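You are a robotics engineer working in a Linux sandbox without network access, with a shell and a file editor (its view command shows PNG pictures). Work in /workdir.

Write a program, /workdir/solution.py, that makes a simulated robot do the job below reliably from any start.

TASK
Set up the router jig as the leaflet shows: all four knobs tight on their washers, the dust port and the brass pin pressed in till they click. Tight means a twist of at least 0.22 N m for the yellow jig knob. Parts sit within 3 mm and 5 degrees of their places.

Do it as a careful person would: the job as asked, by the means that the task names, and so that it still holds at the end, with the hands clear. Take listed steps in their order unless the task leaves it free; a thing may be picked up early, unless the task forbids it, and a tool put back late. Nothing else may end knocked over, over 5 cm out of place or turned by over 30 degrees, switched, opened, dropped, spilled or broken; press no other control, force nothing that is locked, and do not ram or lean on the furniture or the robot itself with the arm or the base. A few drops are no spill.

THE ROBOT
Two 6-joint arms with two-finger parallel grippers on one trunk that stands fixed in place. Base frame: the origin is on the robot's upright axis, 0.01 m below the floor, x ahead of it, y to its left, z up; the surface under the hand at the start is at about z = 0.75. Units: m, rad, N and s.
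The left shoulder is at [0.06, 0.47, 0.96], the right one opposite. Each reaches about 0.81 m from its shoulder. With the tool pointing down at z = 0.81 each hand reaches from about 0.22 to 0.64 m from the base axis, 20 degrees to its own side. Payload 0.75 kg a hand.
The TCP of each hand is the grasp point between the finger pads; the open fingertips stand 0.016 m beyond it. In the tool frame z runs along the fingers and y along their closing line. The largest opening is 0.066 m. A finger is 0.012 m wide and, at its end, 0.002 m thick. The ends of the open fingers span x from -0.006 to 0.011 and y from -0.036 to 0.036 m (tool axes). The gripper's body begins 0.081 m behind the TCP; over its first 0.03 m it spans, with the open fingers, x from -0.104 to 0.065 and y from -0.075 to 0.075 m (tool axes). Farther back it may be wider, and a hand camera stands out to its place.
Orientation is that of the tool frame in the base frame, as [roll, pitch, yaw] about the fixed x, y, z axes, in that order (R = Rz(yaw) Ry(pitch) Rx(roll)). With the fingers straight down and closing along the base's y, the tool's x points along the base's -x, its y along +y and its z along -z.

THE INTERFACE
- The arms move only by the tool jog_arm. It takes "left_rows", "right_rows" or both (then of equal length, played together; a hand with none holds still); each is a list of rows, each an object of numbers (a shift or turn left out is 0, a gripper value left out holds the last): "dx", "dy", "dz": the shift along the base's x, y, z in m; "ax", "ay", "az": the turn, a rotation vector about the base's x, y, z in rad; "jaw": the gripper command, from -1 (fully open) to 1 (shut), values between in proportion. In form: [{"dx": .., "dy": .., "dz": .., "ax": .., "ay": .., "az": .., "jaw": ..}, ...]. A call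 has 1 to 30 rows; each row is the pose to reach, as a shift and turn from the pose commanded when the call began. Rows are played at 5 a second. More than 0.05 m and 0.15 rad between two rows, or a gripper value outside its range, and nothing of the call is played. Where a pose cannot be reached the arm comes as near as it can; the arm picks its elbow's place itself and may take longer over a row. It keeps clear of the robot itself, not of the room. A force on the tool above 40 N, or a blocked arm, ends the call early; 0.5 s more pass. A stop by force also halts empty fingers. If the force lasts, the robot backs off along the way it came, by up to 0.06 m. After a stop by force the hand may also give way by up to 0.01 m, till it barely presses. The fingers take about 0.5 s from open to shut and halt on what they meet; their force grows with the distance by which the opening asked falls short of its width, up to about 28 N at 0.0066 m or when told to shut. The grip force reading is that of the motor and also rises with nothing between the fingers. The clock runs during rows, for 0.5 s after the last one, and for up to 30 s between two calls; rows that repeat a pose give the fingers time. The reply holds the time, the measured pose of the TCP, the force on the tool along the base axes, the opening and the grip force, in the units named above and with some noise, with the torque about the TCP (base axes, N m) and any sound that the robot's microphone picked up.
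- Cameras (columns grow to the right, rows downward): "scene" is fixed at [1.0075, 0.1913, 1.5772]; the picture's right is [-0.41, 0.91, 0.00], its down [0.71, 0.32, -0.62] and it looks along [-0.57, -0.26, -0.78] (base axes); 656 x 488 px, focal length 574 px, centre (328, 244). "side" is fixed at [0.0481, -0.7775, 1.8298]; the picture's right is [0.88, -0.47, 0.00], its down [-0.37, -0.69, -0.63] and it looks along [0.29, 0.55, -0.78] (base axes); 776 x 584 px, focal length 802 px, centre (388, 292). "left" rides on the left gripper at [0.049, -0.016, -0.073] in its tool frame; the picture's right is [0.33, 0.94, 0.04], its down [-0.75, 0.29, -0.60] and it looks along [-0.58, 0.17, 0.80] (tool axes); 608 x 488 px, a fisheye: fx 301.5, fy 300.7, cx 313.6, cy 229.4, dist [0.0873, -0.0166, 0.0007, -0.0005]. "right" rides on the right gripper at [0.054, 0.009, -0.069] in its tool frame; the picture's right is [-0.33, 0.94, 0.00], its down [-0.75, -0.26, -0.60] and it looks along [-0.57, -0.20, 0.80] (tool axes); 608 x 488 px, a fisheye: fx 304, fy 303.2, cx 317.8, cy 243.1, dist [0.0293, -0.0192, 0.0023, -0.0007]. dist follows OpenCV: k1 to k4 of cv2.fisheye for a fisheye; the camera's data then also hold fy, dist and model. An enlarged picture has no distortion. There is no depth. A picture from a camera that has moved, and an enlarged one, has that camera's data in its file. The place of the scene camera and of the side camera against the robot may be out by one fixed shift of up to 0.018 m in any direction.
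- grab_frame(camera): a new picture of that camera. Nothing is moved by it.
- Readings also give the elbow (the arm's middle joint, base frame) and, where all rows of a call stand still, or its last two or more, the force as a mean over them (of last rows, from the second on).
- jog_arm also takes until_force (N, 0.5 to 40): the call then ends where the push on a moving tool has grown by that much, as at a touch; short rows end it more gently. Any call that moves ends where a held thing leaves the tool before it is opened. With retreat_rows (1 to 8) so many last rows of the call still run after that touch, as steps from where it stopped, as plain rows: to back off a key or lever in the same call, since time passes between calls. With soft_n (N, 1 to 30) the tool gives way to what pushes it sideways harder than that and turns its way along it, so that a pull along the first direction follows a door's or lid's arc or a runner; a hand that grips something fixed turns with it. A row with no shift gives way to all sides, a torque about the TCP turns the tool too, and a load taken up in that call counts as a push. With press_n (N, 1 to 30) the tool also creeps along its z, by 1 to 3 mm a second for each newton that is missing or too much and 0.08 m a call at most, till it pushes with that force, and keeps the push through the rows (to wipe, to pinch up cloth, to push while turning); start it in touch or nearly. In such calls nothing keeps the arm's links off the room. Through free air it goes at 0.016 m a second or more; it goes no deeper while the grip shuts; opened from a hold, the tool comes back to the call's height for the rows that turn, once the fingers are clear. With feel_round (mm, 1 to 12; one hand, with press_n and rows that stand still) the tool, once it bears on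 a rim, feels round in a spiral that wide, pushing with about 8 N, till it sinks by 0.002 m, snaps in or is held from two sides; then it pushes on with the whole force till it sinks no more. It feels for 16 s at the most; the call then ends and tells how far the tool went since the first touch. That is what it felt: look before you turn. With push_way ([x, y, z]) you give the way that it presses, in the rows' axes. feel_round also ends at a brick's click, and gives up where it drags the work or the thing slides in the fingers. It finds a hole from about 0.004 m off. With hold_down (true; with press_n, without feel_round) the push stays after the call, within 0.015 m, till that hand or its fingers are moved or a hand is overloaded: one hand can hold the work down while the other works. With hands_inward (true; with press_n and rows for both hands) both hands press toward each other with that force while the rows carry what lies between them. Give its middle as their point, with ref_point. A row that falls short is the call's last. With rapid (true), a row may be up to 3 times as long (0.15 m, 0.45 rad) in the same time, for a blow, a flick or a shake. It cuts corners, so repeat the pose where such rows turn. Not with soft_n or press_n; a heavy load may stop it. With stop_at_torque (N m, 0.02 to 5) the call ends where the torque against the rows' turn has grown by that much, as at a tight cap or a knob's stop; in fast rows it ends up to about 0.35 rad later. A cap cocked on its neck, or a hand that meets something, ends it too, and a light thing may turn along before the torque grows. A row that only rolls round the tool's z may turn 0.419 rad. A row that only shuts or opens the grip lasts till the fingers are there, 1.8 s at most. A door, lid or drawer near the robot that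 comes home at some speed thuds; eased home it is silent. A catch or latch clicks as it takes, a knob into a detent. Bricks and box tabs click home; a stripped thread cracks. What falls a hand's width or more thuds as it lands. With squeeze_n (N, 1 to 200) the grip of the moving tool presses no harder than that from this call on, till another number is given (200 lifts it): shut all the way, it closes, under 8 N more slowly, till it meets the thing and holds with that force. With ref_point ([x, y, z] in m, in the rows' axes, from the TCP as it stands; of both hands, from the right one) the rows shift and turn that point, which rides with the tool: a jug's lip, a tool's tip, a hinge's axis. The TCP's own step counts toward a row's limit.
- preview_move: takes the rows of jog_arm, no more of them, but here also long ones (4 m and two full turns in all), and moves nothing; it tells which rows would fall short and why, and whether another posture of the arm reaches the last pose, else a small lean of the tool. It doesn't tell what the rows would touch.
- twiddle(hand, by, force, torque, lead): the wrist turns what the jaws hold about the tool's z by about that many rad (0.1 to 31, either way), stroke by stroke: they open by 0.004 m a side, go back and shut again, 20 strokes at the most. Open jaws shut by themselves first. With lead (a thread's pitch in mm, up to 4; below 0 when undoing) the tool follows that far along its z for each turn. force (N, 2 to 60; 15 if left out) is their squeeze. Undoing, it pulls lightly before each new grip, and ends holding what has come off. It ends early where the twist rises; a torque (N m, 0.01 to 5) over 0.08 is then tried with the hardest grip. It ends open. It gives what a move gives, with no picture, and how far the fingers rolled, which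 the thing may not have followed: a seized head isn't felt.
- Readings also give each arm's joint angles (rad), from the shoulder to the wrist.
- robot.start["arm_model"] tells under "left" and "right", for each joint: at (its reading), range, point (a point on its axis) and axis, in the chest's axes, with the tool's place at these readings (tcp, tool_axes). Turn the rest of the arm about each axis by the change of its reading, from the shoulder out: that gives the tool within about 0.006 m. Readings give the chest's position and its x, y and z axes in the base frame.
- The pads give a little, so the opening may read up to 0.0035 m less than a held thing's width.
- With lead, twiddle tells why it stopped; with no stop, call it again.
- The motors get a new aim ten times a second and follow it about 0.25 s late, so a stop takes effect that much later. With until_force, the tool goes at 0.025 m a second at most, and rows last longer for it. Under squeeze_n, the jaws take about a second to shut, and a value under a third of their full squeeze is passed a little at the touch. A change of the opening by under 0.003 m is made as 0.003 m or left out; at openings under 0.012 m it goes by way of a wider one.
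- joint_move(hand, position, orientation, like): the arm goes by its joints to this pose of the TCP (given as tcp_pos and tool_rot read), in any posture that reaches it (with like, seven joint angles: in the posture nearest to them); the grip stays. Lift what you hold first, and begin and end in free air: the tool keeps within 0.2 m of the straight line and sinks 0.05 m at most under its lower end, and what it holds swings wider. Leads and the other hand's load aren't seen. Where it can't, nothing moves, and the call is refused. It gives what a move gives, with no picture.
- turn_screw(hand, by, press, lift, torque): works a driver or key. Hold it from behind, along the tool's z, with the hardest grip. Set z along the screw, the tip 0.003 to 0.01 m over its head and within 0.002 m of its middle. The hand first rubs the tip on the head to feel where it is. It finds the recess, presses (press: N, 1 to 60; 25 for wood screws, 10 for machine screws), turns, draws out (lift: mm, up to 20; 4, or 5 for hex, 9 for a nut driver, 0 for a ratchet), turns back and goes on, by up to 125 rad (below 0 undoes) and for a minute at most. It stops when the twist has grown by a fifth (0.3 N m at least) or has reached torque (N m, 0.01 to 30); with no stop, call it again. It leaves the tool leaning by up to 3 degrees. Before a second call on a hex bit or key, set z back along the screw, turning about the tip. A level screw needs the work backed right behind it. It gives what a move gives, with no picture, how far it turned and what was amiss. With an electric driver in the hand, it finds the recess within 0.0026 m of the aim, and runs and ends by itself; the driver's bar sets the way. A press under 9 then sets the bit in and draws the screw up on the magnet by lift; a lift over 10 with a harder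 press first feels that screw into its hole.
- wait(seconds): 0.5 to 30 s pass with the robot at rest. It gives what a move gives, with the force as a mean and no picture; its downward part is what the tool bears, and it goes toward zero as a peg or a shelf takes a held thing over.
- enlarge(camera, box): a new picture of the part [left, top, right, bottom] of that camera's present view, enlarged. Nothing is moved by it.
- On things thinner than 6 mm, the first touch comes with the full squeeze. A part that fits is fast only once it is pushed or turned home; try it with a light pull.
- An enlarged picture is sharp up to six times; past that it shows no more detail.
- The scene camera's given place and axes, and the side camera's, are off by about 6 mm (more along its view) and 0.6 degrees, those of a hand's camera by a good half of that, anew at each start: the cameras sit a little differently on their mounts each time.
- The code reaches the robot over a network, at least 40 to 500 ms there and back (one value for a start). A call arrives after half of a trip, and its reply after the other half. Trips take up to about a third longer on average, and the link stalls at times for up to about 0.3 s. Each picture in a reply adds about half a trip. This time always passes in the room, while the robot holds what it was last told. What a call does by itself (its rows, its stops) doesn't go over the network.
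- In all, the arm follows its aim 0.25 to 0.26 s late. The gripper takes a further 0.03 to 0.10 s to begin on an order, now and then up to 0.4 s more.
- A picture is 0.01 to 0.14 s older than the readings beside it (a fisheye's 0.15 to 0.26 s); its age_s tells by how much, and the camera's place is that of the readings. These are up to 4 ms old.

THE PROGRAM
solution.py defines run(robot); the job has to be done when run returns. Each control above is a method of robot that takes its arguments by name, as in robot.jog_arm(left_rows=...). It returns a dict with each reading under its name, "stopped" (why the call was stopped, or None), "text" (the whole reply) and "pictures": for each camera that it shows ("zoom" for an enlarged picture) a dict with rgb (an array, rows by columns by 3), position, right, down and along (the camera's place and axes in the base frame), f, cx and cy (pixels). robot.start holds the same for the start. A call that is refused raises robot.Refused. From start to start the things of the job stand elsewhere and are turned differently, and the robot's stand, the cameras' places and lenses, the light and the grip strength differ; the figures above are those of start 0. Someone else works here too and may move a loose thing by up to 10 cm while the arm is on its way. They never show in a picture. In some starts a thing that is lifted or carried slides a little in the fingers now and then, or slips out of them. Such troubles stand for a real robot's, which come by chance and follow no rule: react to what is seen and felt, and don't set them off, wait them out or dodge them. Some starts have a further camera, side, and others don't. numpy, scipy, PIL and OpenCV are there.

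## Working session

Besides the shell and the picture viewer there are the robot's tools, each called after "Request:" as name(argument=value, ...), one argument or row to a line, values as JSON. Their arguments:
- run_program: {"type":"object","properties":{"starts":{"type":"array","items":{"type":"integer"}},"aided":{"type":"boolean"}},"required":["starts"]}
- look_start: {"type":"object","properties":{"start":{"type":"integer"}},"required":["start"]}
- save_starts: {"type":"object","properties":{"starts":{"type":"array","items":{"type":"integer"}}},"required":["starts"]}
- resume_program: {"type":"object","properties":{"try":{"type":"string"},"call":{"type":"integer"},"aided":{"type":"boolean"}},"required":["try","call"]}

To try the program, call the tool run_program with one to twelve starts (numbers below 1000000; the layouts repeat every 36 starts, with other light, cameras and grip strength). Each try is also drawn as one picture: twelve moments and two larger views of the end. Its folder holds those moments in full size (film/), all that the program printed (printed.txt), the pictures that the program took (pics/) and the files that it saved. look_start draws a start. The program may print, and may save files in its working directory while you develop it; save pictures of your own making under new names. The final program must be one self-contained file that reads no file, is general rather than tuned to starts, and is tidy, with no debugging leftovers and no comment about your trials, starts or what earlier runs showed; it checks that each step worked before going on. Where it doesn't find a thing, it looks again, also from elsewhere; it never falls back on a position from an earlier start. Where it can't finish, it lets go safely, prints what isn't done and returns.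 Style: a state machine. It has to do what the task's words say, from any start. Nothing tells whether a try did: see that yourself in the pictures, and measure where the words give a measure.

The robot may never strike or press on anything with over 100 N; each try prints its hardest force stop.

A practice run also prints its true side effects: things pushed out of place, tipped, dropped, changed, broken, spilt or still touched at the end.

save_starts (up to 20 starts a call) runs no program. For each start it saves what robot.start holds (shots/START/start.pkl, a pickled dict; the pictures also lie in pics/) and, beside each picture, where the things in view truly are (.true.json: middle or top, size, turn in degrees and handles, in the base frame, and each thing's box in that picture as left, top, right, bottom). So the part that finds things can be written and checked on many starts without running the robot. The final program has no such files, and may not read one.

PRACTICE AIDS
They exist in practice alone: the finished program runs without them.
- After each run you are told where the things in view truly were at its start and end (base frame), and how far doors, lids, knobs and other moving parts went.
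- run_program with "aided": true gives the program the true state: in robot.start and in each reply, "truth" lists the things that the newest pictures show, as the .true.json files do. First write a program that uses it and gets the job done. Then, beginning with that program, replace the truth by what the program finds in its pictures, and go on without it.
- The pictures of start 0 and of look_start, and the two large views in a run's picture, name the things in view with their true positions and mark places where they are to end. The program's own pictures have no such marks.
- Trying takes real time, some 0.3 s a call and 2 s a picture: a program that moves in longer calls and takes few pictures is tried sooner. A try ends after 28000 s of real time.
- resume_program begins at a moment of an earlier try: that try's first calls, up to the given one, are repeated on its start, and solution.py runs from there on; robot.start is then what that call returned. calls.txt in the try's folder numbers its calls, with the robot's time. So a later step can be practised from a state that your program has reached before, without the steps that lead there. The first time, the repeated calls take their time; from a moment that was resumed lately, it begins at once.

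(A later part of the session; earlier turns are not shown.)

Request:
run_program(
  starts=[0,1,2,4,6,7,11,13,21,25,26,30],
  aided=true,
)

```text
start 0: the program ran to its end; ended at 1825 s after 1196 calls; force stops 0; side effects: none; picture: runs/017_start0/film.png
truly, at the start (base frame, m): router jig base middle [0.492, -0.027, 0.799], turned -95.0 degrees; beech jig fence middle [0.345, 0.025, 0.778], turned -88.0 degrees; red feather comb middle [0.602, 0.259, 0.767], turned -141.0 degrees; red feather comb middle [0.409, 0.227, 0.767], turned 50.0 degrees; thick nylon washer middle [0.568, -0.207, 0.763], turned -71.0 degrees; thick nylon washer middle [0.255, -0.225, 0.754], turned -123.0 degrees; thick nylon washer middle [0.634, -0.077, 0.754], turned 143.0 degrees; thick nylon washer middle [0.322, -0.361, 0.763], turned 116.0 degrees; yellow jig knob middle [0.514, -0.353, 0.77], turned -177.0 degrees; yellow jig knob middle [0.597, -0.388, 0.76], turned 30.0 degrees; yellow jig knob middle [0.384, -0.254, 0.77], turned -170.0 degrees; yellow jig knob middle [0.461, -0.231, 0.77], turned 97.0 degrees; dust port middle [0.493, 0.358, 0.772], turned 10.0 degrees; brass starting pin middle [0.313, 0.233, 0.765], turned 108.0 degrees; router jig parts board middle [0.441, -0.023, 0.76], turned -95.0 degrees
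truly, at the end (base frame, m): router jig base middle [0.429, 0.006, 0.799], turned -92.0 degrees; beech jig fence middle [0.48, 0.005, 0.801], turned -92.0 degrees; red feather comb middle [0.406, 0.076, 0.791], turned -92.0 degrees; red feather comb middle [0.402, -0.055, 0.791], turned -92.0 degrees; thick nylon washer middle [0.484, 0.107, 0.824], turned -101.0 degrees; thick nylon washer middle [0.391, -0.074, 0.803], turned -135.0 degrees; thick nylon washer middle [0.395, 0.057, 0.803], turned -168.0 degrees; thick nylon washer middle [0.476, -0.098, 0.824], turned 159.0 degrees; yellow jig knob middle [0.484, 0.107, 0.839], turned -53.0 degrees; yellow jig knob middle [0.395, 0.056, 0.818], turned 130.0 degrees; yellow jig knob middle [0.39, -0.075, 0.818], turned -125.0 degrees; yellow jig knob middle [0.476, -0.098, 0.839], turned 100.0 degrees; dust port middle [0.483, 0.005, 0.831], turned -177.0 degrees; brass starting pin middle [0.439, 0.13, 0.792], turned -153.0 degrees
The jig is set up.
real 2975 cpu 170

start 1: the program ran to its end; ended at 2026 s after 1315 calls; force stops 0; side effects: none; picture: runs/017_start1/film.png
truly, at the start (base frame, m): router jig base middle [0.51, 0.002, 0.796], turned -93.0 degrees; beech jig fence middle [0.354, -0.023, 0.775], turned 94.0 degrees; red feather comb middle [0.542, 0.298, 0.764], turned -99.0 degrees; red feather comb middle [0.345, 0.174, 0.764], turned 160.0 degrees; thick nylon washer middle [0.35, -0.398, 0.76], turned 153.0 degrees; thick nylon washer middle [0.292, -0.059, 0.756], turned 26.0 degrees; thick nylon washer middle [0.613, -0.375, 0.76], turned 0.0 degrees; thick nylon washer middle [0.431, -0.262, 0.76], turned 79.0 degrees; yellow jig knob middle [0.446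, -0.375, 0.767], turned 50.0 degrees; yellow jig knob middle [0.709, -0.327, 0.758], turned 72.0 degrees; yellow jig knob middle [0.493, -0.236, 0.767], turned 163.0 degrees; yellow jig knob middle [0.634, -0.123, 0.758], turned -45.0 degrees; dust port middle [0.291, 0.346, 0.77], turned -135.0 degrees; brass starting pin middle [0.278, 0.051, 0.757], turned -145.0 degrees; router jig parts board middle [0.451, -0.016, 0.757], turned -86.0 degrees
truly, at the end (base frame, m): router jig base middle [0.422, 0.056, 0.796], turned -113.0 degrees; beech jig fence middle [0.469, 0.036, 0.798], turned -113.0 degrees; red feather comb middle [0.426, 0.128, 0.787], turned -113.0 degrees; red feather comb middle [0.375, 0.008, 0.787], turned -113.0 degrees; thick nylon washer middle [0.429, -0.057, 0.82], turned -171.0 degrees; thick nylon washer middle [0.509, 0.129, 0.82], turned 101.0 degrees; thick nylon washer middle [0.358, -0.006, 0.8], turned 51.0 degrees; thick nylon washer middle [0.409, 0.114, 0.8], turned -5.0 degrees; yellow jig knob middle [0.509, 0.129, 0.835], turned -53.0 degrees; yellow jig knob middle [0.358, -0.005, 0.815], turned -99.0 degrees; yellow jig knob middle [0.429, -0.058, 0.835], turned 41.0 degrees; yellow jig knob middle [0.409, 0.114, 0.815], turned 176.0 degrees; dust port middle [0.471, 0.035, 0.827], turned 47.0 degrees; brass starting pin middle [0.475, 0.166, 0.789], turned 64.0 degrees
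The jig is set up.
real 3183 cpu 163

start 2: the program ran to its end; ended at 2012 s after 1301 calls; force stops 1, the hardest at 40 N; side effects: none; picture: runs/017_start2/film.png
truly, at the start (base frame, m): router jig base middle [0.546, 0.033, 0.796], turned -97.0 degrees; beech jig fence middle [0.351, 0.186, 0.774], turned 96.0 degrees; red feather comb middle [0.623, 0.338, 0.763], turned -123.0 degrees; red feather comb middle [0.674, 0.212, 0.754], turned 81.0 degrees; thick nylon washer middle [0.501, -0.323, 0.759], turned 134.0 degrees; thick nylon washer middle [0.646, -0.292, 0.759], turned 144.0 degrees; thick nylon washer middle [0.306, -0.131, 0.749], turned -173.0 degrees; thick nylon washer middle [0.393, -0.225, 0.759], turned 101.0 degrees; yellow jig knob middle [0.669, -0.185, 0.756], turned -42.0 degrees; yellow jig knob middle [0.463, -0.23, 0.766], turned -79.0 degrees; yellow jig knob middle [0.338, -0.278, 0.766], turned -168.0 degrees; yellow jig knob middle [0.6, -0.225, 0.766], turned 174.0 degrees; dust port middle [0.551, 0.472, 0.758], turned 169.0 degrees; brass starting pin middle [0.292, 0.146, 0.752], turned -126.0 degrees; router jig parts board middle [0.48, 0.043, 0.756], turned -88.0 degrees
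truly, at the end (base frame, m): router jig base middle [0.421, 0.032, 0.796], turned -100.0 degrees; beech jig fence middle [0.473, 0.023, 0.797], turned -100.0 degrees; red feather comb middle [0.385, -0.026, 0.787], turned -100.0 degrees; red feather comb middle [0.407, 0.105, 0.787], turned -99.0 degrees; thick nylon washer middle [0.455, -0.08, 0.821], turned 155.0 degrees; thick nylon washer middle [0.491, 0.127, 0.821], turned 112.0 degrees; thick nylon washer middle [0.371, -0.044, 0.8], turned -80.0 degrees; thick nylon washer middle [0.394, 0.087, 0.8], turned -96.0 degrees; yellow jig knob middle [0.394, 0.087, 0.815], turned -94.0 degrees; yellow jig knob middle [0.455, -0.08, 0.836], turned -136.0 degrees; yellow jig knob middle [0.49, 0.127, 0.836], turned -34.0 degrees; yellow jig knob middle [0.371, -0.044, 0.815], turned 74.0 degrees; dust port middle [0.476, 0.023, 0.828], turned 46.0 degrees; brass starting pin middle [0.448, 0.155, 0.788], turned 39.0 degrees
The jig is set up.
real 3322 cpu 148

start 4: the program ran to its end; ended at 2735 s after 1291 calls; force stops 0; side effects: none; picture: runs/017_start4/film.png
truly, at the start (base frame, m): router jig base middle [0.547, -0.002, 0.795], turned -73.0 degrees; beech jig fence middle [0.314, 0.08, 0.769], turned -79.0 degrees; red feather comb middle [0.603, 0.273, 0.764], turned -5.0 degrees; red feather comb middle [0.383, 0.384, 0.76], turned -148.0 degrees; thick nylon washer middle [0.684, -0.337, 0.759], turned -177.0 degrees; thick nylon washer middle [0.362, -0.113, 0.758], turned 107.0 degrees; thick nylon washer middle [0.4, -0.169, 0.759], turned -3.0 degrees; thick nylon washer middle [0.544, -0.215, 0.759], turned 163.0 degrees; yellow jig knob middle [0.692,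 -0.272, 0.766], turned -136.0 degrees; yellow jig knob middle [0.385, -0.217, 0.766], turned 103.0 degrees; yellow jig knob middle [0.523, -0.293, 0.766], turned -107.0 degrees; yellow jig knob middle [0.417, -0.403, 0.766], turned 88.0 degrees; dust port middle [0.526, 0.262, 0.768], turned 134.0 degrees; brass starting pin middle [0.359, 0.286, 0.761], turned 174.0 degrees; router jig parts board middle [0.509, -0.024, 0.756], turned -83.0 degrees
truly, at the end (base frame, m): router jig base middle [0.44, 0.005, 0.795], turned -91.0 degrees; beech jig fence middle [0.491, 0.005, 0.797], turned -91.0 degrees; red feather comb middle [0.414, -0.057, 0.787], turned -91.0 degrees; red feather comb middle [0.416, 0.073, 0.787], turned -91.0 degrees; thick nylon washer middle [0.493, 0.107, 0.82], turned -178.0 degrees; thick nylon washer middle [0.49, -0.098, 0.82], turned 149.0 degrees; thick nylon washer middle [0.404, -0.077, 0.799], turned -19.0 degrees; thick nylon washer middle [0.406, 0.054, 0.799], turned -167.0 degrees; yellow jig knob middle [0.406, 0.054, 0.815], turned -27.0 degrees; yellow jig knob middle [0.404, -0.076, 0.814], turned 20.0 degrees; yellow jig knob middle [0.49, -0.098, 0.835], turned 139.0 degrees; yellow jig knob middle [0.493, 0.107, 0.835], turned 156.0 degrees; dust port middle [0.494, 0.005, 0.827], turned -173.0 degrees; brass starting pin middle [0.447, 0.128, 0.788], turned 59.0 degrees; router jig parts board middle [0.509, -0.024, 0.756], turned -83.0 degrees
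TIMEOUT
real 4201 cpu 174

start 6: the program ran to its end; ended at 2135 s after 1280 calls; force stops 0; side effects: none; picture: runs/017_start6/film.png
truly, at the start (base frame, m): router jig base middle [0.513, -0.127, 0.782], turned -108.0 degrees; beech jig fence middle [0.376, 0.077, 0.76], turned -91.0 degrees; red feather comb middle [0.628, 0.251, 0.749], turned 123.0 degrees; red feather comb middle [0.511, 0.305, 0.747], turned 24.0 degrees; thick nylon washer middle [0.445, -0.485, 0.745], turned 113.0 degrees; thick nylon washer middle [0.335, -0.367, 0.745], turned -24.0 degrees; thick nylon washer middle [0.29, -0.066, 0.735], turned -154.0 degrees; thick nylon washer middle [0.535, -0.394, 0.745], turned 149.0 degrees; yellow jig knob middle [0.387, -0.294, 0.752], turned 17.0 degrees; yellow jig knob middle [0.243, -0.46, 0.742], turned -70.0 degrees; yellow jig knob middle [0.305, -0.305, 0.752], turned 151.0 degrees; yellow jig knob middle [0.36, -0.47, 0.752], turned 87.0 degrees; dust port middle [0.498, 0.223, 0.755], turned -91.0 degrees; brass starting pin middle [0.466, 0.075, 0.747], turned -119.0 degrees; router jig parts board middle [0.471, -0.112, 0.741], turned -97.0 degrees
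truly, at the end (base frame, m): router jig base middle [0.414, -0.027, 0.782], turned -88.0 degrees; beech jig fence middle [0.467, -0.025, 0.784], turned -88.0 degrees; red feather comb middle [0.386, 0.043, 0.773], turned -88.0 degrees; red feather comb middle [0.39, -0.093, 0.773], turned -88.0 degrees; thick nylon washer middle [0.38, -0.113, 0.786], turned 99.0 degrees; thick nylon washer middle [0.376, 0.023, 0.786], turned 140.0 degrees; thick nylon washer middle [0.464, 0.081, 0.808], turned 154.0 degrees; thick nylon washer middle [0.47, -0.132, 0.808], turned 138.0 degrees; yellow jig knob middle [0.47, -0.132, 0.823], turned -31.0 degrees; yellow jig knob middle [0.376, 0.022, 0.802], turned 131.0 degrees; yellow jig knob middle [0.38, -0.113, 0.802], turned 88.0 degrees; yellow jig knob middle [0.464, 0.081, 0.823], turned 145.0 degrees; dust port middle [0.47, -0.025, 0.815], turned 158.0 degrees; brass starting pin middle [0.416, 0.101, 0.775], turned 107.0 degrees
TAKE: the knob is not where it was
The jig is set up.
real 3377 cpu 148

start 7: the program ran to its end; ended at 1959 s after 1236 calls; force stops 0; side effects: none; picture: runs/017_start7/film.png
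truly, at the start (base frame, m): router jig base middle [0.538, -0.06, 0.789], turned -87.0 degrees; beech jig fence middle [0.398, -0.113, 0.767], turned -94.0 degrees; red feather comb middle [0.664, 0.22, 0.756], turned 34.0 degrees; red feather comb middle [0.328, -0.016, 0.756], turned -104.0 degrees; thick nylon washer middle [0.652, -0.273, 0.741], turned -96.0 degrees; thick nylon washer middle [0.517, -0.249, 0.751], turned 6.0 degrees; thick nylon washer middle [0.328, -0.448, 0.751], turned -101.0 degrees; thick nylon washer middle [0.294, -0.199, 0.747], turned 154.0 degrees; yellow jig knob middle [0.454, -0.265, 0.758], turned 5.0 degrees; yellow jig knob middle [0.592, -0.353, 0.758], turned 69.0 degrees; yellow jig knob middle [0.34, -0.375, 0.758], turned -173.0 degrees; yellow jig knob middle [0.506, -0.414, 0.758], turned 100.0 degrees; dust port middle [0.419, 0.223, 0.76], turned 38.0 degrees; brass starting pin middle [0.401, 0.067, 0.753], turned -62.0 degrees; router jig parts board middle [0.482, -0.057, 0.748], turned -96.0 degrees
truly, at the end (base frame, m): router jig base middle [0.434, -0.03, 0.789], turned -78.0 degrees; beech jig fence middle [0.488, -0.019, 0.791], turned -78.0 degrees; red feather comb middle [0.393, 0.036, 0.78], turned -78.0 degrees; red feather comb middle [0.421, -0.101, 0.78], turned -79.0 degrees; thick nylon washer middle [0.415, -0.123, 0.794], turned -162.0 degrees; thick nylon washer middle [0.51, -0.127, 0.816], turned -42.0 degrees; thick nylon washer middle [0.466, 0.088, 0.816], turned 138.0 degrees; thick nylon washer middle [0.387, 0.013, 0.794], turned -20.0 degrees; yellow jig knob middle [0.466, 0.088, 0.832], turned -1.0 degrees; yellow jig knob middle [0.51, -0.127, 0.832], turned 168.0 degrees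; yellow jig knob middle [0.387, 0.013, 0.81], turned -58.0 degrees; yellow jig knob middle [0.415, -0.124, 0.81], turned 168.0 degrees; dust port middle [0.491, -0.018, 0.823], turned 160.0 degrees; brass starting pin middle [0.413, 0.1, 0.782], turned -153.0 degrees
The jig is set up.
real 3073 cpu 125

start 11: the program ran to its end; ended at 2317 s after 1231 calls; force stops 0; side effects: none; picture: runs/017_start11/film.png
truly, at the start (base frame, m): router jig base middle [0.499, -0.01, 0.795], turned -86.0 degrees; beech jig fence middle [0.351, 0.0, 0.774], turned 96.0 degrees; red feather comb middle [0.419, 0.371, 0.763], turned -157.0 degrees; red feather comb middle [0.378, 0.266, 0.763], turned -99.0 degrees; thick nylon washer middle [0.582, -0.303, 0.759], turned 125.0 degrees; thick nylon washer middle [0.29, -0.299, 0.759], turned 94.0 degrees; thick nylon washer middle [0.511, -0.364, 0.759], turned 111.0 degrees; thick nylon washer middle [0.27, 0.102, 0.749], turned 139.0 degrees; yellow jig knob middle [0.548, -0.206, 0.766], turned 135.0 degrees; yellow jig knob middle [0.29, -0.376, 0.766], turned -81.0 degrees; yellow jig knob middle [0.462, -0.238, 0.766], turned -9.0 degrees; yellow jig knob middle [0.29, -0.053, 0.766], turned -6.0 degrees; dust port middle [0.319, 0.318, 0.769], turned 39.0 degrees; brass starting pin middle [0.309, 0.208, 0.761], turned -44.0 degrees; router jig parts board middle [0.44, -0.002, 0.756], turned -91.0 degrees
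truly, at the end (base frame, m): router jig base middle [0.422, 0.024, 0.795], turned -95.0 degrees; beech jig fence middle [0.474, 0.02, 0.797], turned -95.0 degrees; red feather comb middle [0.391, -0.036, 0.787], turned -96.0 degrees; red feather comb middle [0.403, 0.096, 0.787], turned -95.0 degrees; thick nylon washer middle [0.391, 0.077, 0.8], turned 163.0 degrees; thick nylon washer middle [0.378, -0.055, 0.8], turned 118.0 degrees; thick nylon washer middle [0.464, -0.085, 0.821], turned 77.0 degrees; thick nylon washer middle [0.484, 0.123, 0.821], turned 105.0 degrees; yellow jig knob middle [0.378, -0.056, 0.815], turned -169.0 degrees; yellow jig knob middle [0.391, 0.077, 0.815], turned 176.0 degrees; yellow jig knob middle [0.464, -0.085, 0.836], turned -80.0 degrees; yellow jig knob middle [0.484, 0.124, 0.836], turned -20.0 degrees; dust port middle [0.477, 0.02, 0.829], turned -170.0 degrees; brass starting pin middle [0.44, 0.149, 0.788], turned 50.0 degrees
CARRY: the left arm's move ended early: stopped in row 1 (left hand): the held thing left the tool;
The jig is set up.
real 3872 cpu 156

start 13: the program ran to its end; ended at 1591 s after 1039 calls; force stops 0; side effects: none; picture: runs/017_start13/film.png
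truly, at the start (base frame, m): router jig base middle [0.494, -0.006, 0.8], turned 83.0 degrees; beech jig fence middle [0.336, -0.044, 0.778], turned 85.0 degrees; red feather comb middle [0.59, 0.193, 0.767], turned 62.0 degrees; red feather comb middle [0.336, 0.228, 0.767], turned -93.0 degrees; thick nylon washer middle [0.608, -0.305, 0.753], turned 29.0 degrees; thick nylon washer middle [0.425, -0.31, 0.763], turned -107.0 degrees; thick nylon washer middle [0.353, -0.215, 0.763], turned 9.0 degrees; thick nylon washer middle [0.574, -0.384, 0.76], turned 158.0 degrees; yellow jig knob middle [0.271, -0.264, 0.769], turned -16.0 degrees; yellow jig knob middle [0.593, -0.247, 0.76], turned 175.0 degrees; yellow jig knob middle [0.412, -0.403, 0.769], turned -11.0 degrees; yellow jig knob middle [0.497, -0.327, 0.769], turned -81.0 degrees; dust port middle [0.369, 0.328, 0.772], turned 112.0 degrees; brass starting pin middle [0.398, 0.237, 0.765], turned -45.0 degrees; router jig parts board middle [0.437, -0.036, 0.759], turned -95.0 degrees
truly, at the end (base frame, m): router jig base middle [0.39, 0.01, 0.8], turned 79.0 degrees; beech jig fence middle [0.345, -0.302, 0.778], turned -139.0 degrees; red feather comb middle [0.403, -0.064, 0.791], turned 79.0 degrees; red feather comb middle [0.428, 0.068, 0.791], turned 79.0 degrees; thick nylon washer middle [0.608, -0.305, 0.753], turned 29.0 degrees; thick nylon washer middle [0.442, 0.086, 0.804], turned 92.0 degrees; thick nylon washer middle [0.417, -0.046, 0.804], turned -2.0 degrees; thick nylon washer middle [0.574, -0.384, 0.76], turned 158.0 degrees; yellow jig knob middle [0.271, -0.264, 0.769], turned -16.0 degrees; yellow jig knob middle [0.593, -0.247, 0.76], turned 175.0 degrees; yellow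 jig knob middle [0.417, -0.046, 0.819], turned 29.0 degrees; yellow jig knob middle [0.442, 0.086, 0.819], turned -135.0 degrees; dust port middle [0.369, 0.328, 0.772], turned 112.0 degrees; brass starting pin middle [0.361, -0.114, 0.792], turned 64.0 degrees
CHECK: the base is not where it was
RECOVER: the base can't be found
CHECK: the fence is not down yet
SKIP fence
TAKE: the knob is not where it was
The jig is set up.
real 2138 cpu 157

start 21: the program ran to its end; ended at 1953 s after 1278 calls; force stops 0; side effects: none; picture: runs/017_start21/film.png
truly, at the start (base frame, m): router jig base middle [0.517, -0.11, 0.79], turned -100.0 degrees; beech jig fence middle [0.293, -0.126, 0.76], turned -97.0 degrees; red feather comb middle [0.642, 0.134, 0.759], turned 40.0 degrees; red feather comb middle [0.435, 0.164, 0.759], turned -29.0 degrees; thick nylon washer middle [0.387, -0.186, 0.754], turned 134.0 degrees; thick nylon washer middle [0.423, -0.431, 0.754], turned 81.0 degrees; thick nylon washer middle [0.467, -0.322, 0.754], turned 169.0 degrees; thick nylon washer middle [0.502, -0.46, 0.754], turned 29.0 degrees; yellow jig knob middle [0.648, -0.313, 0.752], turned 7.0 degrees; yellow jig knob middle [0.567, -0.474, 0.761], turned 142.0 degrees; yellow jig knob middle [0.355, -0.432, 0.761], turned -108.0 degrees; yellow jig knob middle [0.322, -0.345, 0.761], turned 5.0 degrees; dust port middle [0.488, 0.31, 0.755], turned 67.0 degrees; brass starting pin middle [0.507, 0.116, 0.757], turned -71.0 degrees; router jig parts board middle [0.473, -0.099, 0.751], turned -94.0 degrees; router jig leaflet middle [0.841, -0.227, 0.87], turned -95.0 degrees
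truly, at the end (base frame, m): router jig base middle [0.427, -0.001, 0.79], turned -96.0 degrees; beech jig fence middle [0.478, -0.007, 0.792], turned -96.0 degrees; red feather comb middle [0.409, 0.069, 0.782], turned -96.0 degrees; red feather comb middle [0.396, -0.061, 0.782], turned -96.0 degrees; thick nylon washer middle [0.467, -0.108, 0.815], turned 1.0 degrees; thick nylon washer middle [0.384, -0.079, 0.794], turned 165.0 degrees; thick nylon washer middle [0.489, 0.095, 0.815], turned -66.0 degrees; thick nylon washer middle [0.397, 0.05, 0.794], turned 129.0 degrees; yellow jig knob middle [0.397, 0.051, 0.809], turned 129.0 degrees; yellow jig knob middle [0.467, -0.108, 0.83], turned -111.0 degrees; yellow jig knob middle [0.488, 0.095, 0.83], turned -37.0 degrees; yellow jig knob middle [0.383, -0.079, 0.809], turned 76.0 degrees; dust port middle [0.48, -0.007, 0.822], turned 101.0 degrees; brass starting pin middle [0.445, 0.12, 0.783], turned 174.0 degrees
The jig is set up.
real 3051 cpu 145

start 25: the program ran to its end; ended at 655 s after 278 calls; force stops 0; side effects: none; picture: runs/017_start25/film.png
truly, at the start (base frame, m): router jig base middle [0.576, 0.185, 0.798], turned -111.0 degrees; beech jig fence middle [0.401, 0.055, 0.777], turned 90.0 degrees; red feather comb middle [0.614, 0.464, 0.763], turned -68.0 degrees; red feather comb middle [0.408, 0.372, 0.766], turned -177.0 degrees; thick nylon washer middle [0.564, -0.323, 0.762], turned -73.0 degrees; thick nylon washer middle [0.342, -0.065, 0.753], turned 4.0 degrees; thick nylon washer middle [0.418, -0.288, 0.762], turned 55.0 degrees; thick nylon washer middle [0.32, -0.269, 0.753], turned 88.0 degrees; yellow jig knob middle [0.668,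 -0.048, 0.769], turned -132.0 degrees; yellow jig knob middle [0.368, -0.152, 0.769], turned -84.0 degrees; yellow jig knob middle [0.523, -0.305, 0.769], turned 51.0 degrees; yellow jig knob middle [0.528, -0.152, 0.769], turned 12.0 degrees; dust port middle [0.626, 0.399, 0.772], turned -77.0 degrees; brass starting pin middle [0.542, 0.411, 0.764], turned 149.0 degrees; router jig parts board middle [0.519, 0.045, 0.759], turned -91.0 degrees
truly, at the end (base frame, m): router jig base middle [0.576, 0.185, 0.798], turned -111.0 degrees; beech jig fence middle [0.401, 0.055, 0.777], turned 90.0 degrees; red feather comb middle [0.614, 0.464, 0.763], turned -68.0 degrees; red feather comb middle [0.408, 0.372, 0.766], turned -177.0 degrees; thick nylon washer middle [0.564, -0.323, 0.762], turned -73.0 degrees; thick nylon washer middle [0.342, -0.065, 0.753], turned 4.0 degrees; thick nylon washer middle [0.418, -0.288, 0.762], turned 55.0 degrees; thick nylon washer middle [0.32, -0.269, 0.753], turned 88.0 degrees; yellow jig knob middle [0.668, -0.048, 0.769], turned -132.0 degrees; yellow jig knob middle [0.368, -0.152, 0.769], turned -84.0 degrees; yellow jig knob middle [0.523, -0.305, 0.769], turned 51.0 degrees; yellow jig knob middle [0.528, -0.152, 0.769], turned 12.0 degrees; dust port middle [0.626, 0.399, 0.772], turned -77.0 degrees; brass starting pin middle [0.542, 0.411, 0.764], turned 149.0 degrees
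CALIBRATE: the base doesn't show to the right camera
Not done: brass pin, fence, dust port, comb, comb, washer, washer, washer, washer, knob, knob, knob, knob
real 671 cpu 47

start 26: the program ran to its end; ended at 1981 s after 1295 calls; force stops 0; side effects: none; picture: runs/017_start26/film.png
truly, at the start (base frame, m): router jig base middle [0.472, -0.172, 0.801], turned -112.0 degrees; beech jig fence middle [0.305, -0.111, 0.778], turned -86.0 degrees; red feather comb middle [0.619, 0.054, 0.767], turned -104.0 degrees; red feather comb middle [0.351, 0.166, 0.767], turned -103.0 degrees; thick nylon washer middle [0.523, -0.416, 0.763], turned 46.0 degrees; thick nylon washer middle [0.51, -0.542, 0.763], turned -50.0 degrees; thick nylon washer middle [0.618, -0.254, 0.753], turned 108.0 degrees; thick nylon washer middle [0.274, -0.355, 0.763], turned -70.0 degrees; yellow jig knob middle [0.377, -0.523, 0.77], turned -49.0 degrees; yellow jig knob middle [0.444, -0.367, 0.77], turned -134.0 degrees; yellow jig knob middle [0.284, -0.51, 0.77], turned -163.0 degrees; yellow jig knob middle [0.358, -0.412, 0.77], turned -6.0 degrees; dust port middle [0.48, 0.255, 0.773], turned -160.0 degrees; brass starting pin middle [0.592, 0.183, 0.765], turned 126.0 degrees; router jig parts board middle [0.431, -0.156, 0.759], turned -96.0 degrees
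truly, at the end (base frame, m): router jig base middle [0.387, -0.175, 0.801], turned -89.0 degrees; beech jig fence middle [0.442, -0.174, 0.803], turned -89.0 degrees; red feather comb middle [0.359, -0.103, 0.792], turned -89.0 degrees; red feather comb middle [0.361, -0.243, 0.792], turned -89.0 degrees; thick nylon washer middle [0.441, -0.065, 0.828], turned 32.0 degrees; thick nylon washer middle [0.444, -0.284, 0.828], turned -34.0 degrees; thick nylon washer middle [0.348, -0.123, 0.806], turned -14.0 degrees; thick nylon washer middle [0.351, -0.264, 0.806], turned -37.0 degrees; yellow jig knob middle [0.44, -0.065, 0.844], turned -119.0 degrees; yellow jig knob middle [0.348, -0.124, 0.822], turned 14.0 degrees; yellow jig knob middle [0.35, -0.263, 0.822], turned 61.0 degrees; yellow jig knob middle [0.444, -0.284, 0.844], turned 169.0 degrees; dust port middle [0.445, -0.174, 0.835], turned -36.0 degrees; brass starting pin middle [0.391, -0.043, 0.794], turned -167.0 degrees
CARRY: the left arm can't follow a straight line there
TAKE: the washer is not where it was
The jig is set up.
real 3200 cpu 173

start 30: the program ran to its end; ended at 2899 s after 1313 calls; force stops 0; side effects: none; picture: runs/017_start30/film.png
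truly, at the start (base frame, m): router jig base middle [0.491, -0.055, 0.787], turned -84.0 degrees; beech jig fence middle [0.345, -0.031, 0.765], turned 85.0 degrees; red feather comb middle [0.413, 0.19, 0.755], turned -70.0 degrees; red feather comb middle [0.53, 0.341, 0.755], turned -6.0 degrees; thick nylon washer middle [0.632, -0.179, 0.741], turned 166.0 degrees; thick nylon washer middle [0.349, -0.206, 0.75], turned -142.0 degrees; thick nylon washer middle [0.622, -0.27, 0.741], turned 164.0 degrees; thick nylon washer middle [0.286, -0.355, 0.75], turned -82.0 degrees; yellow jig knob middle [0.476, -0.293, 0.757], turned 42.0 degrees; yellow jig knob middle [0.333, -0.265, 0.757], turned -70.0 degrees; yellow jig knob middle [0.436, -0.366, 0.757], turned 15.0 degrees; yellow jig knob middle [0.258, -0.02, 0.754], turned -108.0 degrees; dust port middle [0.348, 0.182, 0.76], turned -119.0 degrees; brass starting pin middle [0.429, 0.112, 0.753], turned 179.0 degrees; router jig parts board middle [0.446, -0.04, 0.747], turned -95.0 degrees
truly, at the end (base frame, m): router jig base middle [0.404, -0.038, 0.787], turned -78.0 degrees; beech jig fence middle [0.456, -0.027, 0.789], turned -78.0 degrees; red feather comb middle [0.392, -0.106, 0.779], turned -78.0 degrees; red feather comb middle [0.365, 0.026, 0.779], turned -78.0 degrees; thick nylon washer middle [0.358, 0.004, 0.792], turned -152.0 degrees; thick nylon washer middle [0.477, -0.131, 0.813], turned 171.0 degrees; thick nylon washer middle [0.435, 0.077, 0.813], turned -140.0 degrees; thick nylon washer middle [0.386, -0.128, 0.792], turned -12.0 degrees; yellow jig knob middle [0.386, -0.128, 0.807], turned -171.0 degrees; yellow jig knob middle [0.478, -0.131, 0.828], turned 53.0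 degrees; yellow jig knob middle [0.435, 0.077, 0.828], turned -113.0 degrees; yellow jig knob middle [0.258, -0.02, 0.754], turned -108.0 degrees; dust port middle [0.459, -0.026, 0.82], turned 168.0 degrees; brass starting pin middle [0.384, 0.088, 0.78], turned 103.0 degrees
TAKE: the knob is not where it was
CHOOSE: there is no way to bring the knob to its place
SKIP knob
The jig is set up.
real 3855 cpu 315
```

```bash
cd /workdir && cat tmp/mock1.txt | tail -50 && wc -l src/*.py && df -h . | tail -1 && nproc
```

```text
0 takes=13 pulls=1 17s ['The jig is set up.'] 
1 takes=18 pulls=2 34s ['The jig is set up.'] 
2 takes=16 pulls=2 32s ['The jig is set up.'] 
3 takes=14 pulls=3 12s ['The jig is set up.'] 
4 takes=16 pulls=3 15s ['The jig is set up.'] 
5 takes=15 pulls=3 14s ['The jig is set up.'] 
6 takes=17 pulls=2 13s ['The jig is set up.'] 
7 takes=15 pulls=2 15s ['The jig is set up.'] 
8 takes=5 pulls=3 12s ['CHOOSE: NOWAY comb to its place', 'Not done: comb, washer, washer, washer, washer, knob, knob, knob, knob'] 
   121 src/a_geom.py
   150 src/b_shapes.py
   235 src/c_parts.py
   222 src/d_vision.py
   102 src/d_w_find.py
    50 src/e_kin.py
   311 src/f_arm.py
   112 src/g_room.py
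   126 src/h_site.py
   202 src/j_plan.py
   129 src/k_drag.py
   465 src/l_hands.py
   293 src/m_job.py
  2518 total
/dev/vda        252G  4.2G   77G   6% /
2
```

```bash
cd /workdir && cat src/m_job.py
```

```text
# ---------------------------------------------------------------- the job as a state machine

WORK_CENTRE = np.array([0.5, 0.0, 0.75])
PARTS = (FENCE, COMB, KNOB, WASHER, PORT, PIN)

State = enum.Enum("State", "CALIBRATE SEARCH CHOOSE PULL TAKE CARRY PRESS TIGHTEN CHECK RECOVER FINISH END")


class Job:
    """Each state has a method of its name that does one step, checks it and returns the next state."""

    def __init__(self, robot):
        self.robot = robot
        self.arms = [Arm(robot, "left"), Arm(robot, "right")]
        self.site = self.hands = None
        self.seat = self.planner = self.move = self.grips = None
        self.stuck = []
        self.pulls = self.searches = self.setbacks = self.clicks_before = 0

    def run(self, state=State.CALIBRATE):
        for steps in itertools.count():
            try:
                state = getattr(self, state.name.lower())()
            except (Setback, self.robot.Refused) as trouble:
                print(f"Setback in {state.name}: {trouble}")
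                state = State.RECOVER
            if state is State.END:
                return
            if steps > 320:
                state = State.FINISH

    @property
    def clicks(self):
        return sum(arm.clicks for arm in self.arms)

    @property
    def relief(self):
        return self.site.relief() if self.site else Relief(0.87, [PLATFORM] + backdrop(flat([0.61, 0, WORK_CENTRE[2]])))

    def calibrate(self):
        """Finds the base and the board, and by pictures of the base how each arm and camera truly stands."""
        calibration, relief, overviews = Calibration(self.arms), self.relief, []
        for arm in self.arms:
            park(arm, relief)
        for arm in self.arms:
            views, fingers = [], []
            for x, y in ((-0.06, 0.36), (0.0, 0.12), (-0.1, 0.0)):
                face(arm, patch(WORK_CENTRE + [x, -y * arm.chain.side, 0], 0.15), 0.38, relief, self.setbacks)
                views.append(arm.look())
                fingers.append(arm.look(apply(arm.tool, np.concatenate(finger_shape(WIDEST).clouds[::2])), 0.01))
            calibration.see_fingers(arm, fingers)
            fit = find_base(views, WORK_CENTRE, calibration.scale)
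            if fit.support < 0.7:
                raise Setback(f"the base doesn't show to the {arm.name} camera")
            base = flat(np.r_[fit.T[:2, 3], WORK_CENTRE[2] + BASE_HEIGHT * MM], heading(fit.T[:, 0]))
            shape = shape_of(BASE, calibration.scale)
            for tool in tour(arm, apply(base, shape.inner[::7]), relief, 10):
                travel(arm, tool, relief)
                calibration.see_base(arm.look(apply(base, shape.points), 0.035), base)
            park(arm, relief)
            overviews += views
        base = calibration.solve()
        overviews = [view.source[0].view(*view.source[1:]) for view in overviews]
        board = find_board(overviews, base, calibration.scale, shape.solids.at(base, 2 * MM))
        if board.support < 0.35:
            raise Setback("the parts board doesn't show")
        self.site = Site(calibration.scale, board.T, base)
        self.hands = Hands(self.arms, self.site)
        return State.SEARCH

    def search(self):
        """Looks for a part that got lost, else for all that are missing; in each sweep from elsewhere."""
        site = self.site
        lost, site.lost = site.lost, None
        kinds = [lost.kind] if lost else PARTS
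        for sweep in range(3):
            variety = sweep + 3 * self.searches * (sweep > 0)
            across = (-0.1, 0.1) if sweep != 1 else (-0.17, 0.0, 0.17)
            spots = list(apply(site.board, lattice(np.linspace(-0.36, 0.36, 4 + sweep % 2), across, (0,))))
            spots.sort(key=lambda spot: spot[1])
            if lost:
                here = np.r_[lost.T[:2, 3], site.board[2, 3]]
                spots = sorted(spots + [here], key=lambda spot: norm(spot - here))[:3 + 4 * sweep]
            if sweep and self.seat:
                spots += [site.base[:3, 3] + EZ * (sweep - 1) * 0.028]
            doubtful = [(1, lost.kind, lost.T)] if lost else []
            for spot in spots:
                if any(map(site.missing, kinds)):
                    with contextlib.suppress(Setback):
                        doubtful += self.hands.scan(kinds, spot, variety)
            for _, kind, T in sorted(doubtful, key=lambda sighting: -sighting[0])[:10]:
                if site.missing(kind):
                    with contextlib.suppress(Setback):
                        self.hands.confirm(kind, T, variety)
            if not any(map(site.missing, kinds)):
                return State.CHOOSE
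        self.searches += 1
        return State.CHOOSE

    def plan(self, parts, seat=None, keep_off=()):
        """Settles on the easiest way to take one of the parts to the seat, or out of the way."""
        options = []
        for part in parts:
            planner = Planner(self.site, self.arms, part, seat, keep_off)
            moves = planner.picks(part.T)
            if moves:
                move = moves[min(5 * max(part.failures + part.takes // 2 - 1, 0), len(moves) - 1)]
                options.append((move.cost + 3 * part.failures, planner, move))
        if options:
            _, self.planner, self.move = min(options, key=lambda option: option[0])
        return bool(options)

    def draw_nearer(self, seats, arms):
        """The next state on the way to having these seats within these arms' reach; None if moving is of no use."""
        mover = Mover(self.site, self.arms, seats, arms, self.stuck)
        pulls, parts = mover.plan() if self.pulls < 14 else ([], [])
        if parts and self.plan(parts, keep_off=mover.swept(pulls)):
            return State.TAKE
        if parts:
            self.stuck += parts
            return State.CHOOSE
        for length in range(len(pulls[0].places) if pulls else 0, 1, -1):
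            self.grips = mover.grips(pulls[0].seat, pulls[0].places[:length])
            if self.grips:
                return State.PULL
        return None

    def choose(self):
        """Decides what the next seat needs."""
        site = self.site
        todo = [seat for seat in site.seats if not seat.done]
        if not todo:
            return State.FINISH
        self.seat = seat = todo[0]
        if seat.part:
            return State.CHECK
        parts = [part for part in site.loose if part.kind is seat.kind]
        if not parts:
            return State.SEARCH if self.searches < 4 else State.FINISH
        urgent = [s for s in todo if s.kind in (PIN, FENCE)] or todo
        beyond = [overreach(site, self.arms, place_of(site.base), s) for s in ([seat] if seat.kind is PORT else urgent)]
        state = self.draw_nearer(urgent, self.arms) if max(beyond) > 0.012 else None
        if state or self.plan(parts, seat):
            return state or State.TAKE
        for part in parts:
            middle = site.middle(part.kind, part.T)
            others = [(lengths(apply(p.T, site.shape(p.kind).points) - middle).min(), p) for p in site.loose if p is not part]
            for gap, other in sorted(others, key=lambda other: other[0]):
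                if gap < 0.1 and self.plan([other], keep_off=[ring(circle(0.11, middle[:2]), 1)]):
                    return State.TAKE
        state = self.draw_nearer(todo, self.arms) or self.draw_nearer([seat], [self.hands.nearest_arm(middle)])
        if not state:
            site.lose(parts[0])
            raise Setback(f"there is no way to bring the {seat.kind.name} to its place")
        return state

    def pull(self):
        self.pulls += 1
        self.hands.pull(*self.grips)
        return State.CHOOSE

    def take(self):
        part, move = self.planner.part, self.move
        middle = self.site.middle(part.kind, part.T)
        part.failures += 1
        change = self.hands.approach(part, move)
        if part.failures < 4 and (norm((apply(change, middle) - middle)[:2]) > 7 * MM or norm(rotvec(change)) > 0.15):
            return State.CHOOSE
        self.hands.take(part, move, change)
        part.failures -= 1
        part.takes += 1
        return State.CARRY

    def carry(self):
        """Takes the held part to its seat, or to a place from which it can be taken better."""
        hands, seat = self.hands, self.seat
        T, opening, final = self.planner.destination(hands.arm, hands.grasp)
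        if not final:
            hands.put(T, opening)
            return State.SEARCH if self.site.lost else State.CHOOSE
        self.clicks_before = self.clicks
        hands.insert(seat, T)
        seat.part = hands.release(opening)
        self.site.loose.remove(seat.part)
        hands.rise()
        return State.CHECK

    def press(self):
        self.hands.press(self.seat)
        self.seat.fast = True
        return State.CHECK

    def tighten(self):
        hands, seat = self.hands, self.seat
        top = self.site.goal(seat)[:3, 3] + EZ * 0.06
        hands.use(min(self.arms, key=lambda arm: norm(arm.chain.shoulder - top)))
        hands.go(pose(top, DOWN), KNOB_OPENING)
        for _ in range(14):
            seat.fast = hands.stroke(hands.regrip(seat))
            hands.arm.grip(KNOB_OPENING)
            if seat.fast:
                hands.rise()
                return State.CHECK
        raise Setback("the knob doesn't get tight")

    def check(self):
        """Looks whether the part sits in its place, and what it still needs."""
        hands, seat, kind = self.hands, self.seat, self.seat.kind
        fastening = State.PRESS if kind.crown else State.TIGHTEN if kind is KNOB else None
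        sightings = []
        for variety in range(4):
            if variety:
                targets = apply(self.site.goal(seat), self.site.shape(kind).inner[::5])
                face(hands.arm, targets, 0.2, self.relief, variety + seat.setbacks)
            T = hands.inspect(seat)
            if T is None:
                continue
            if fastening and not seat.fast:
                return fastening
            if self.is_home(T):
                seat.done = True
                print(f"The {kind.name} is in its place.")
                return State.CHOOSE
            sightings.append(T)
            if fastening or len(sightings) > 1:
                break
        seat.fast = False
        if not sightings:
            self.site.lose(seat.part)
            seat.part = None
            raise Setback(f"the {kind.name} is not in its place")
        if not fastening:
            self.site.loose.append(Part(kind, sightings[0]))
            seat.part = None
        raise Setback(f"the {kind.name} is not down yet")

    def is_home(self, T):
        """Tells whether a part at T is down in the seat; one that wasn't heard to click has to show it plainly."""
        height = self.hands.offset(self.seat, T)[2]
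        if not self.seat.kind.crown:
            return height < 2.2 * MM
        if self.clicks > self.clicks_before:
            return height < 3.5 * MM
        return height < 1.2 * MM and tilt_of(T) < 0.05 and self.seat.setbacks > 1

    def recover(self):
        """Gets clear after a setback, lays down what is held, and takes stock."""
        hands, seat = self.hands, self.seat
        self.setbacks += 1
        if seat:
            seat.setbacks += 1
        if self.setbacks > (40 if hands else 3) or (seat and seat.setbacks > 12):
            return State.FINISH
        if not hands:
            return State.CALIBRATE
        if hands.part and hands.arm.width < 4 * MM:
            self.site.lose(hands.release(0.02))
        if hands.part:
            self.lay_down()
        else:
            hands.arm.grip(max(hands.arm.opening, hands.arm.width + 0.012))
            hands.rise(0.04)
        hands.find_base_again()
        return State.SEARCH if self.site.lost else State.CHOOSE

    def lay_down(self):
        """Sets the held part on the board: properly if that can be done, else as it lies in the fingers."""
        hands, part = self.hands, self.hands.part
        hands.lift()
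        with contextlib.suppress(Setback):
            hands.see_held()
        part.failures += 1
        planner = Planner(self.site, self.arms, part, self.planner.seat)
        hands.put(*planner.destination(hands.arm, hands.grasp, allow_seat=False)[:2])

    def finish(self):
        """Lets go of what is held, clears the hands away and tells what isn't done."""
        steps = [functools.partial(park, arm, self.relief) for arm in self.arms]
        if self.hands and self.hands.part:
            steps.insert(0, self.lay_down)
        for step in steps:
            try:
                step()
            except (Setback, self.robot.Refused) as trouble:
                print(f"Setback in FINISH: {trouble}")
        undone = [seat.kind.name for seat in (self.site.seats if self.site else seats_in_order()) if not seat.done]
        print("Not done: " + ", ".join(undone) if undone else "The jig is set up.")
        return State.END


def run(robot):
    Job(robot).run()
```

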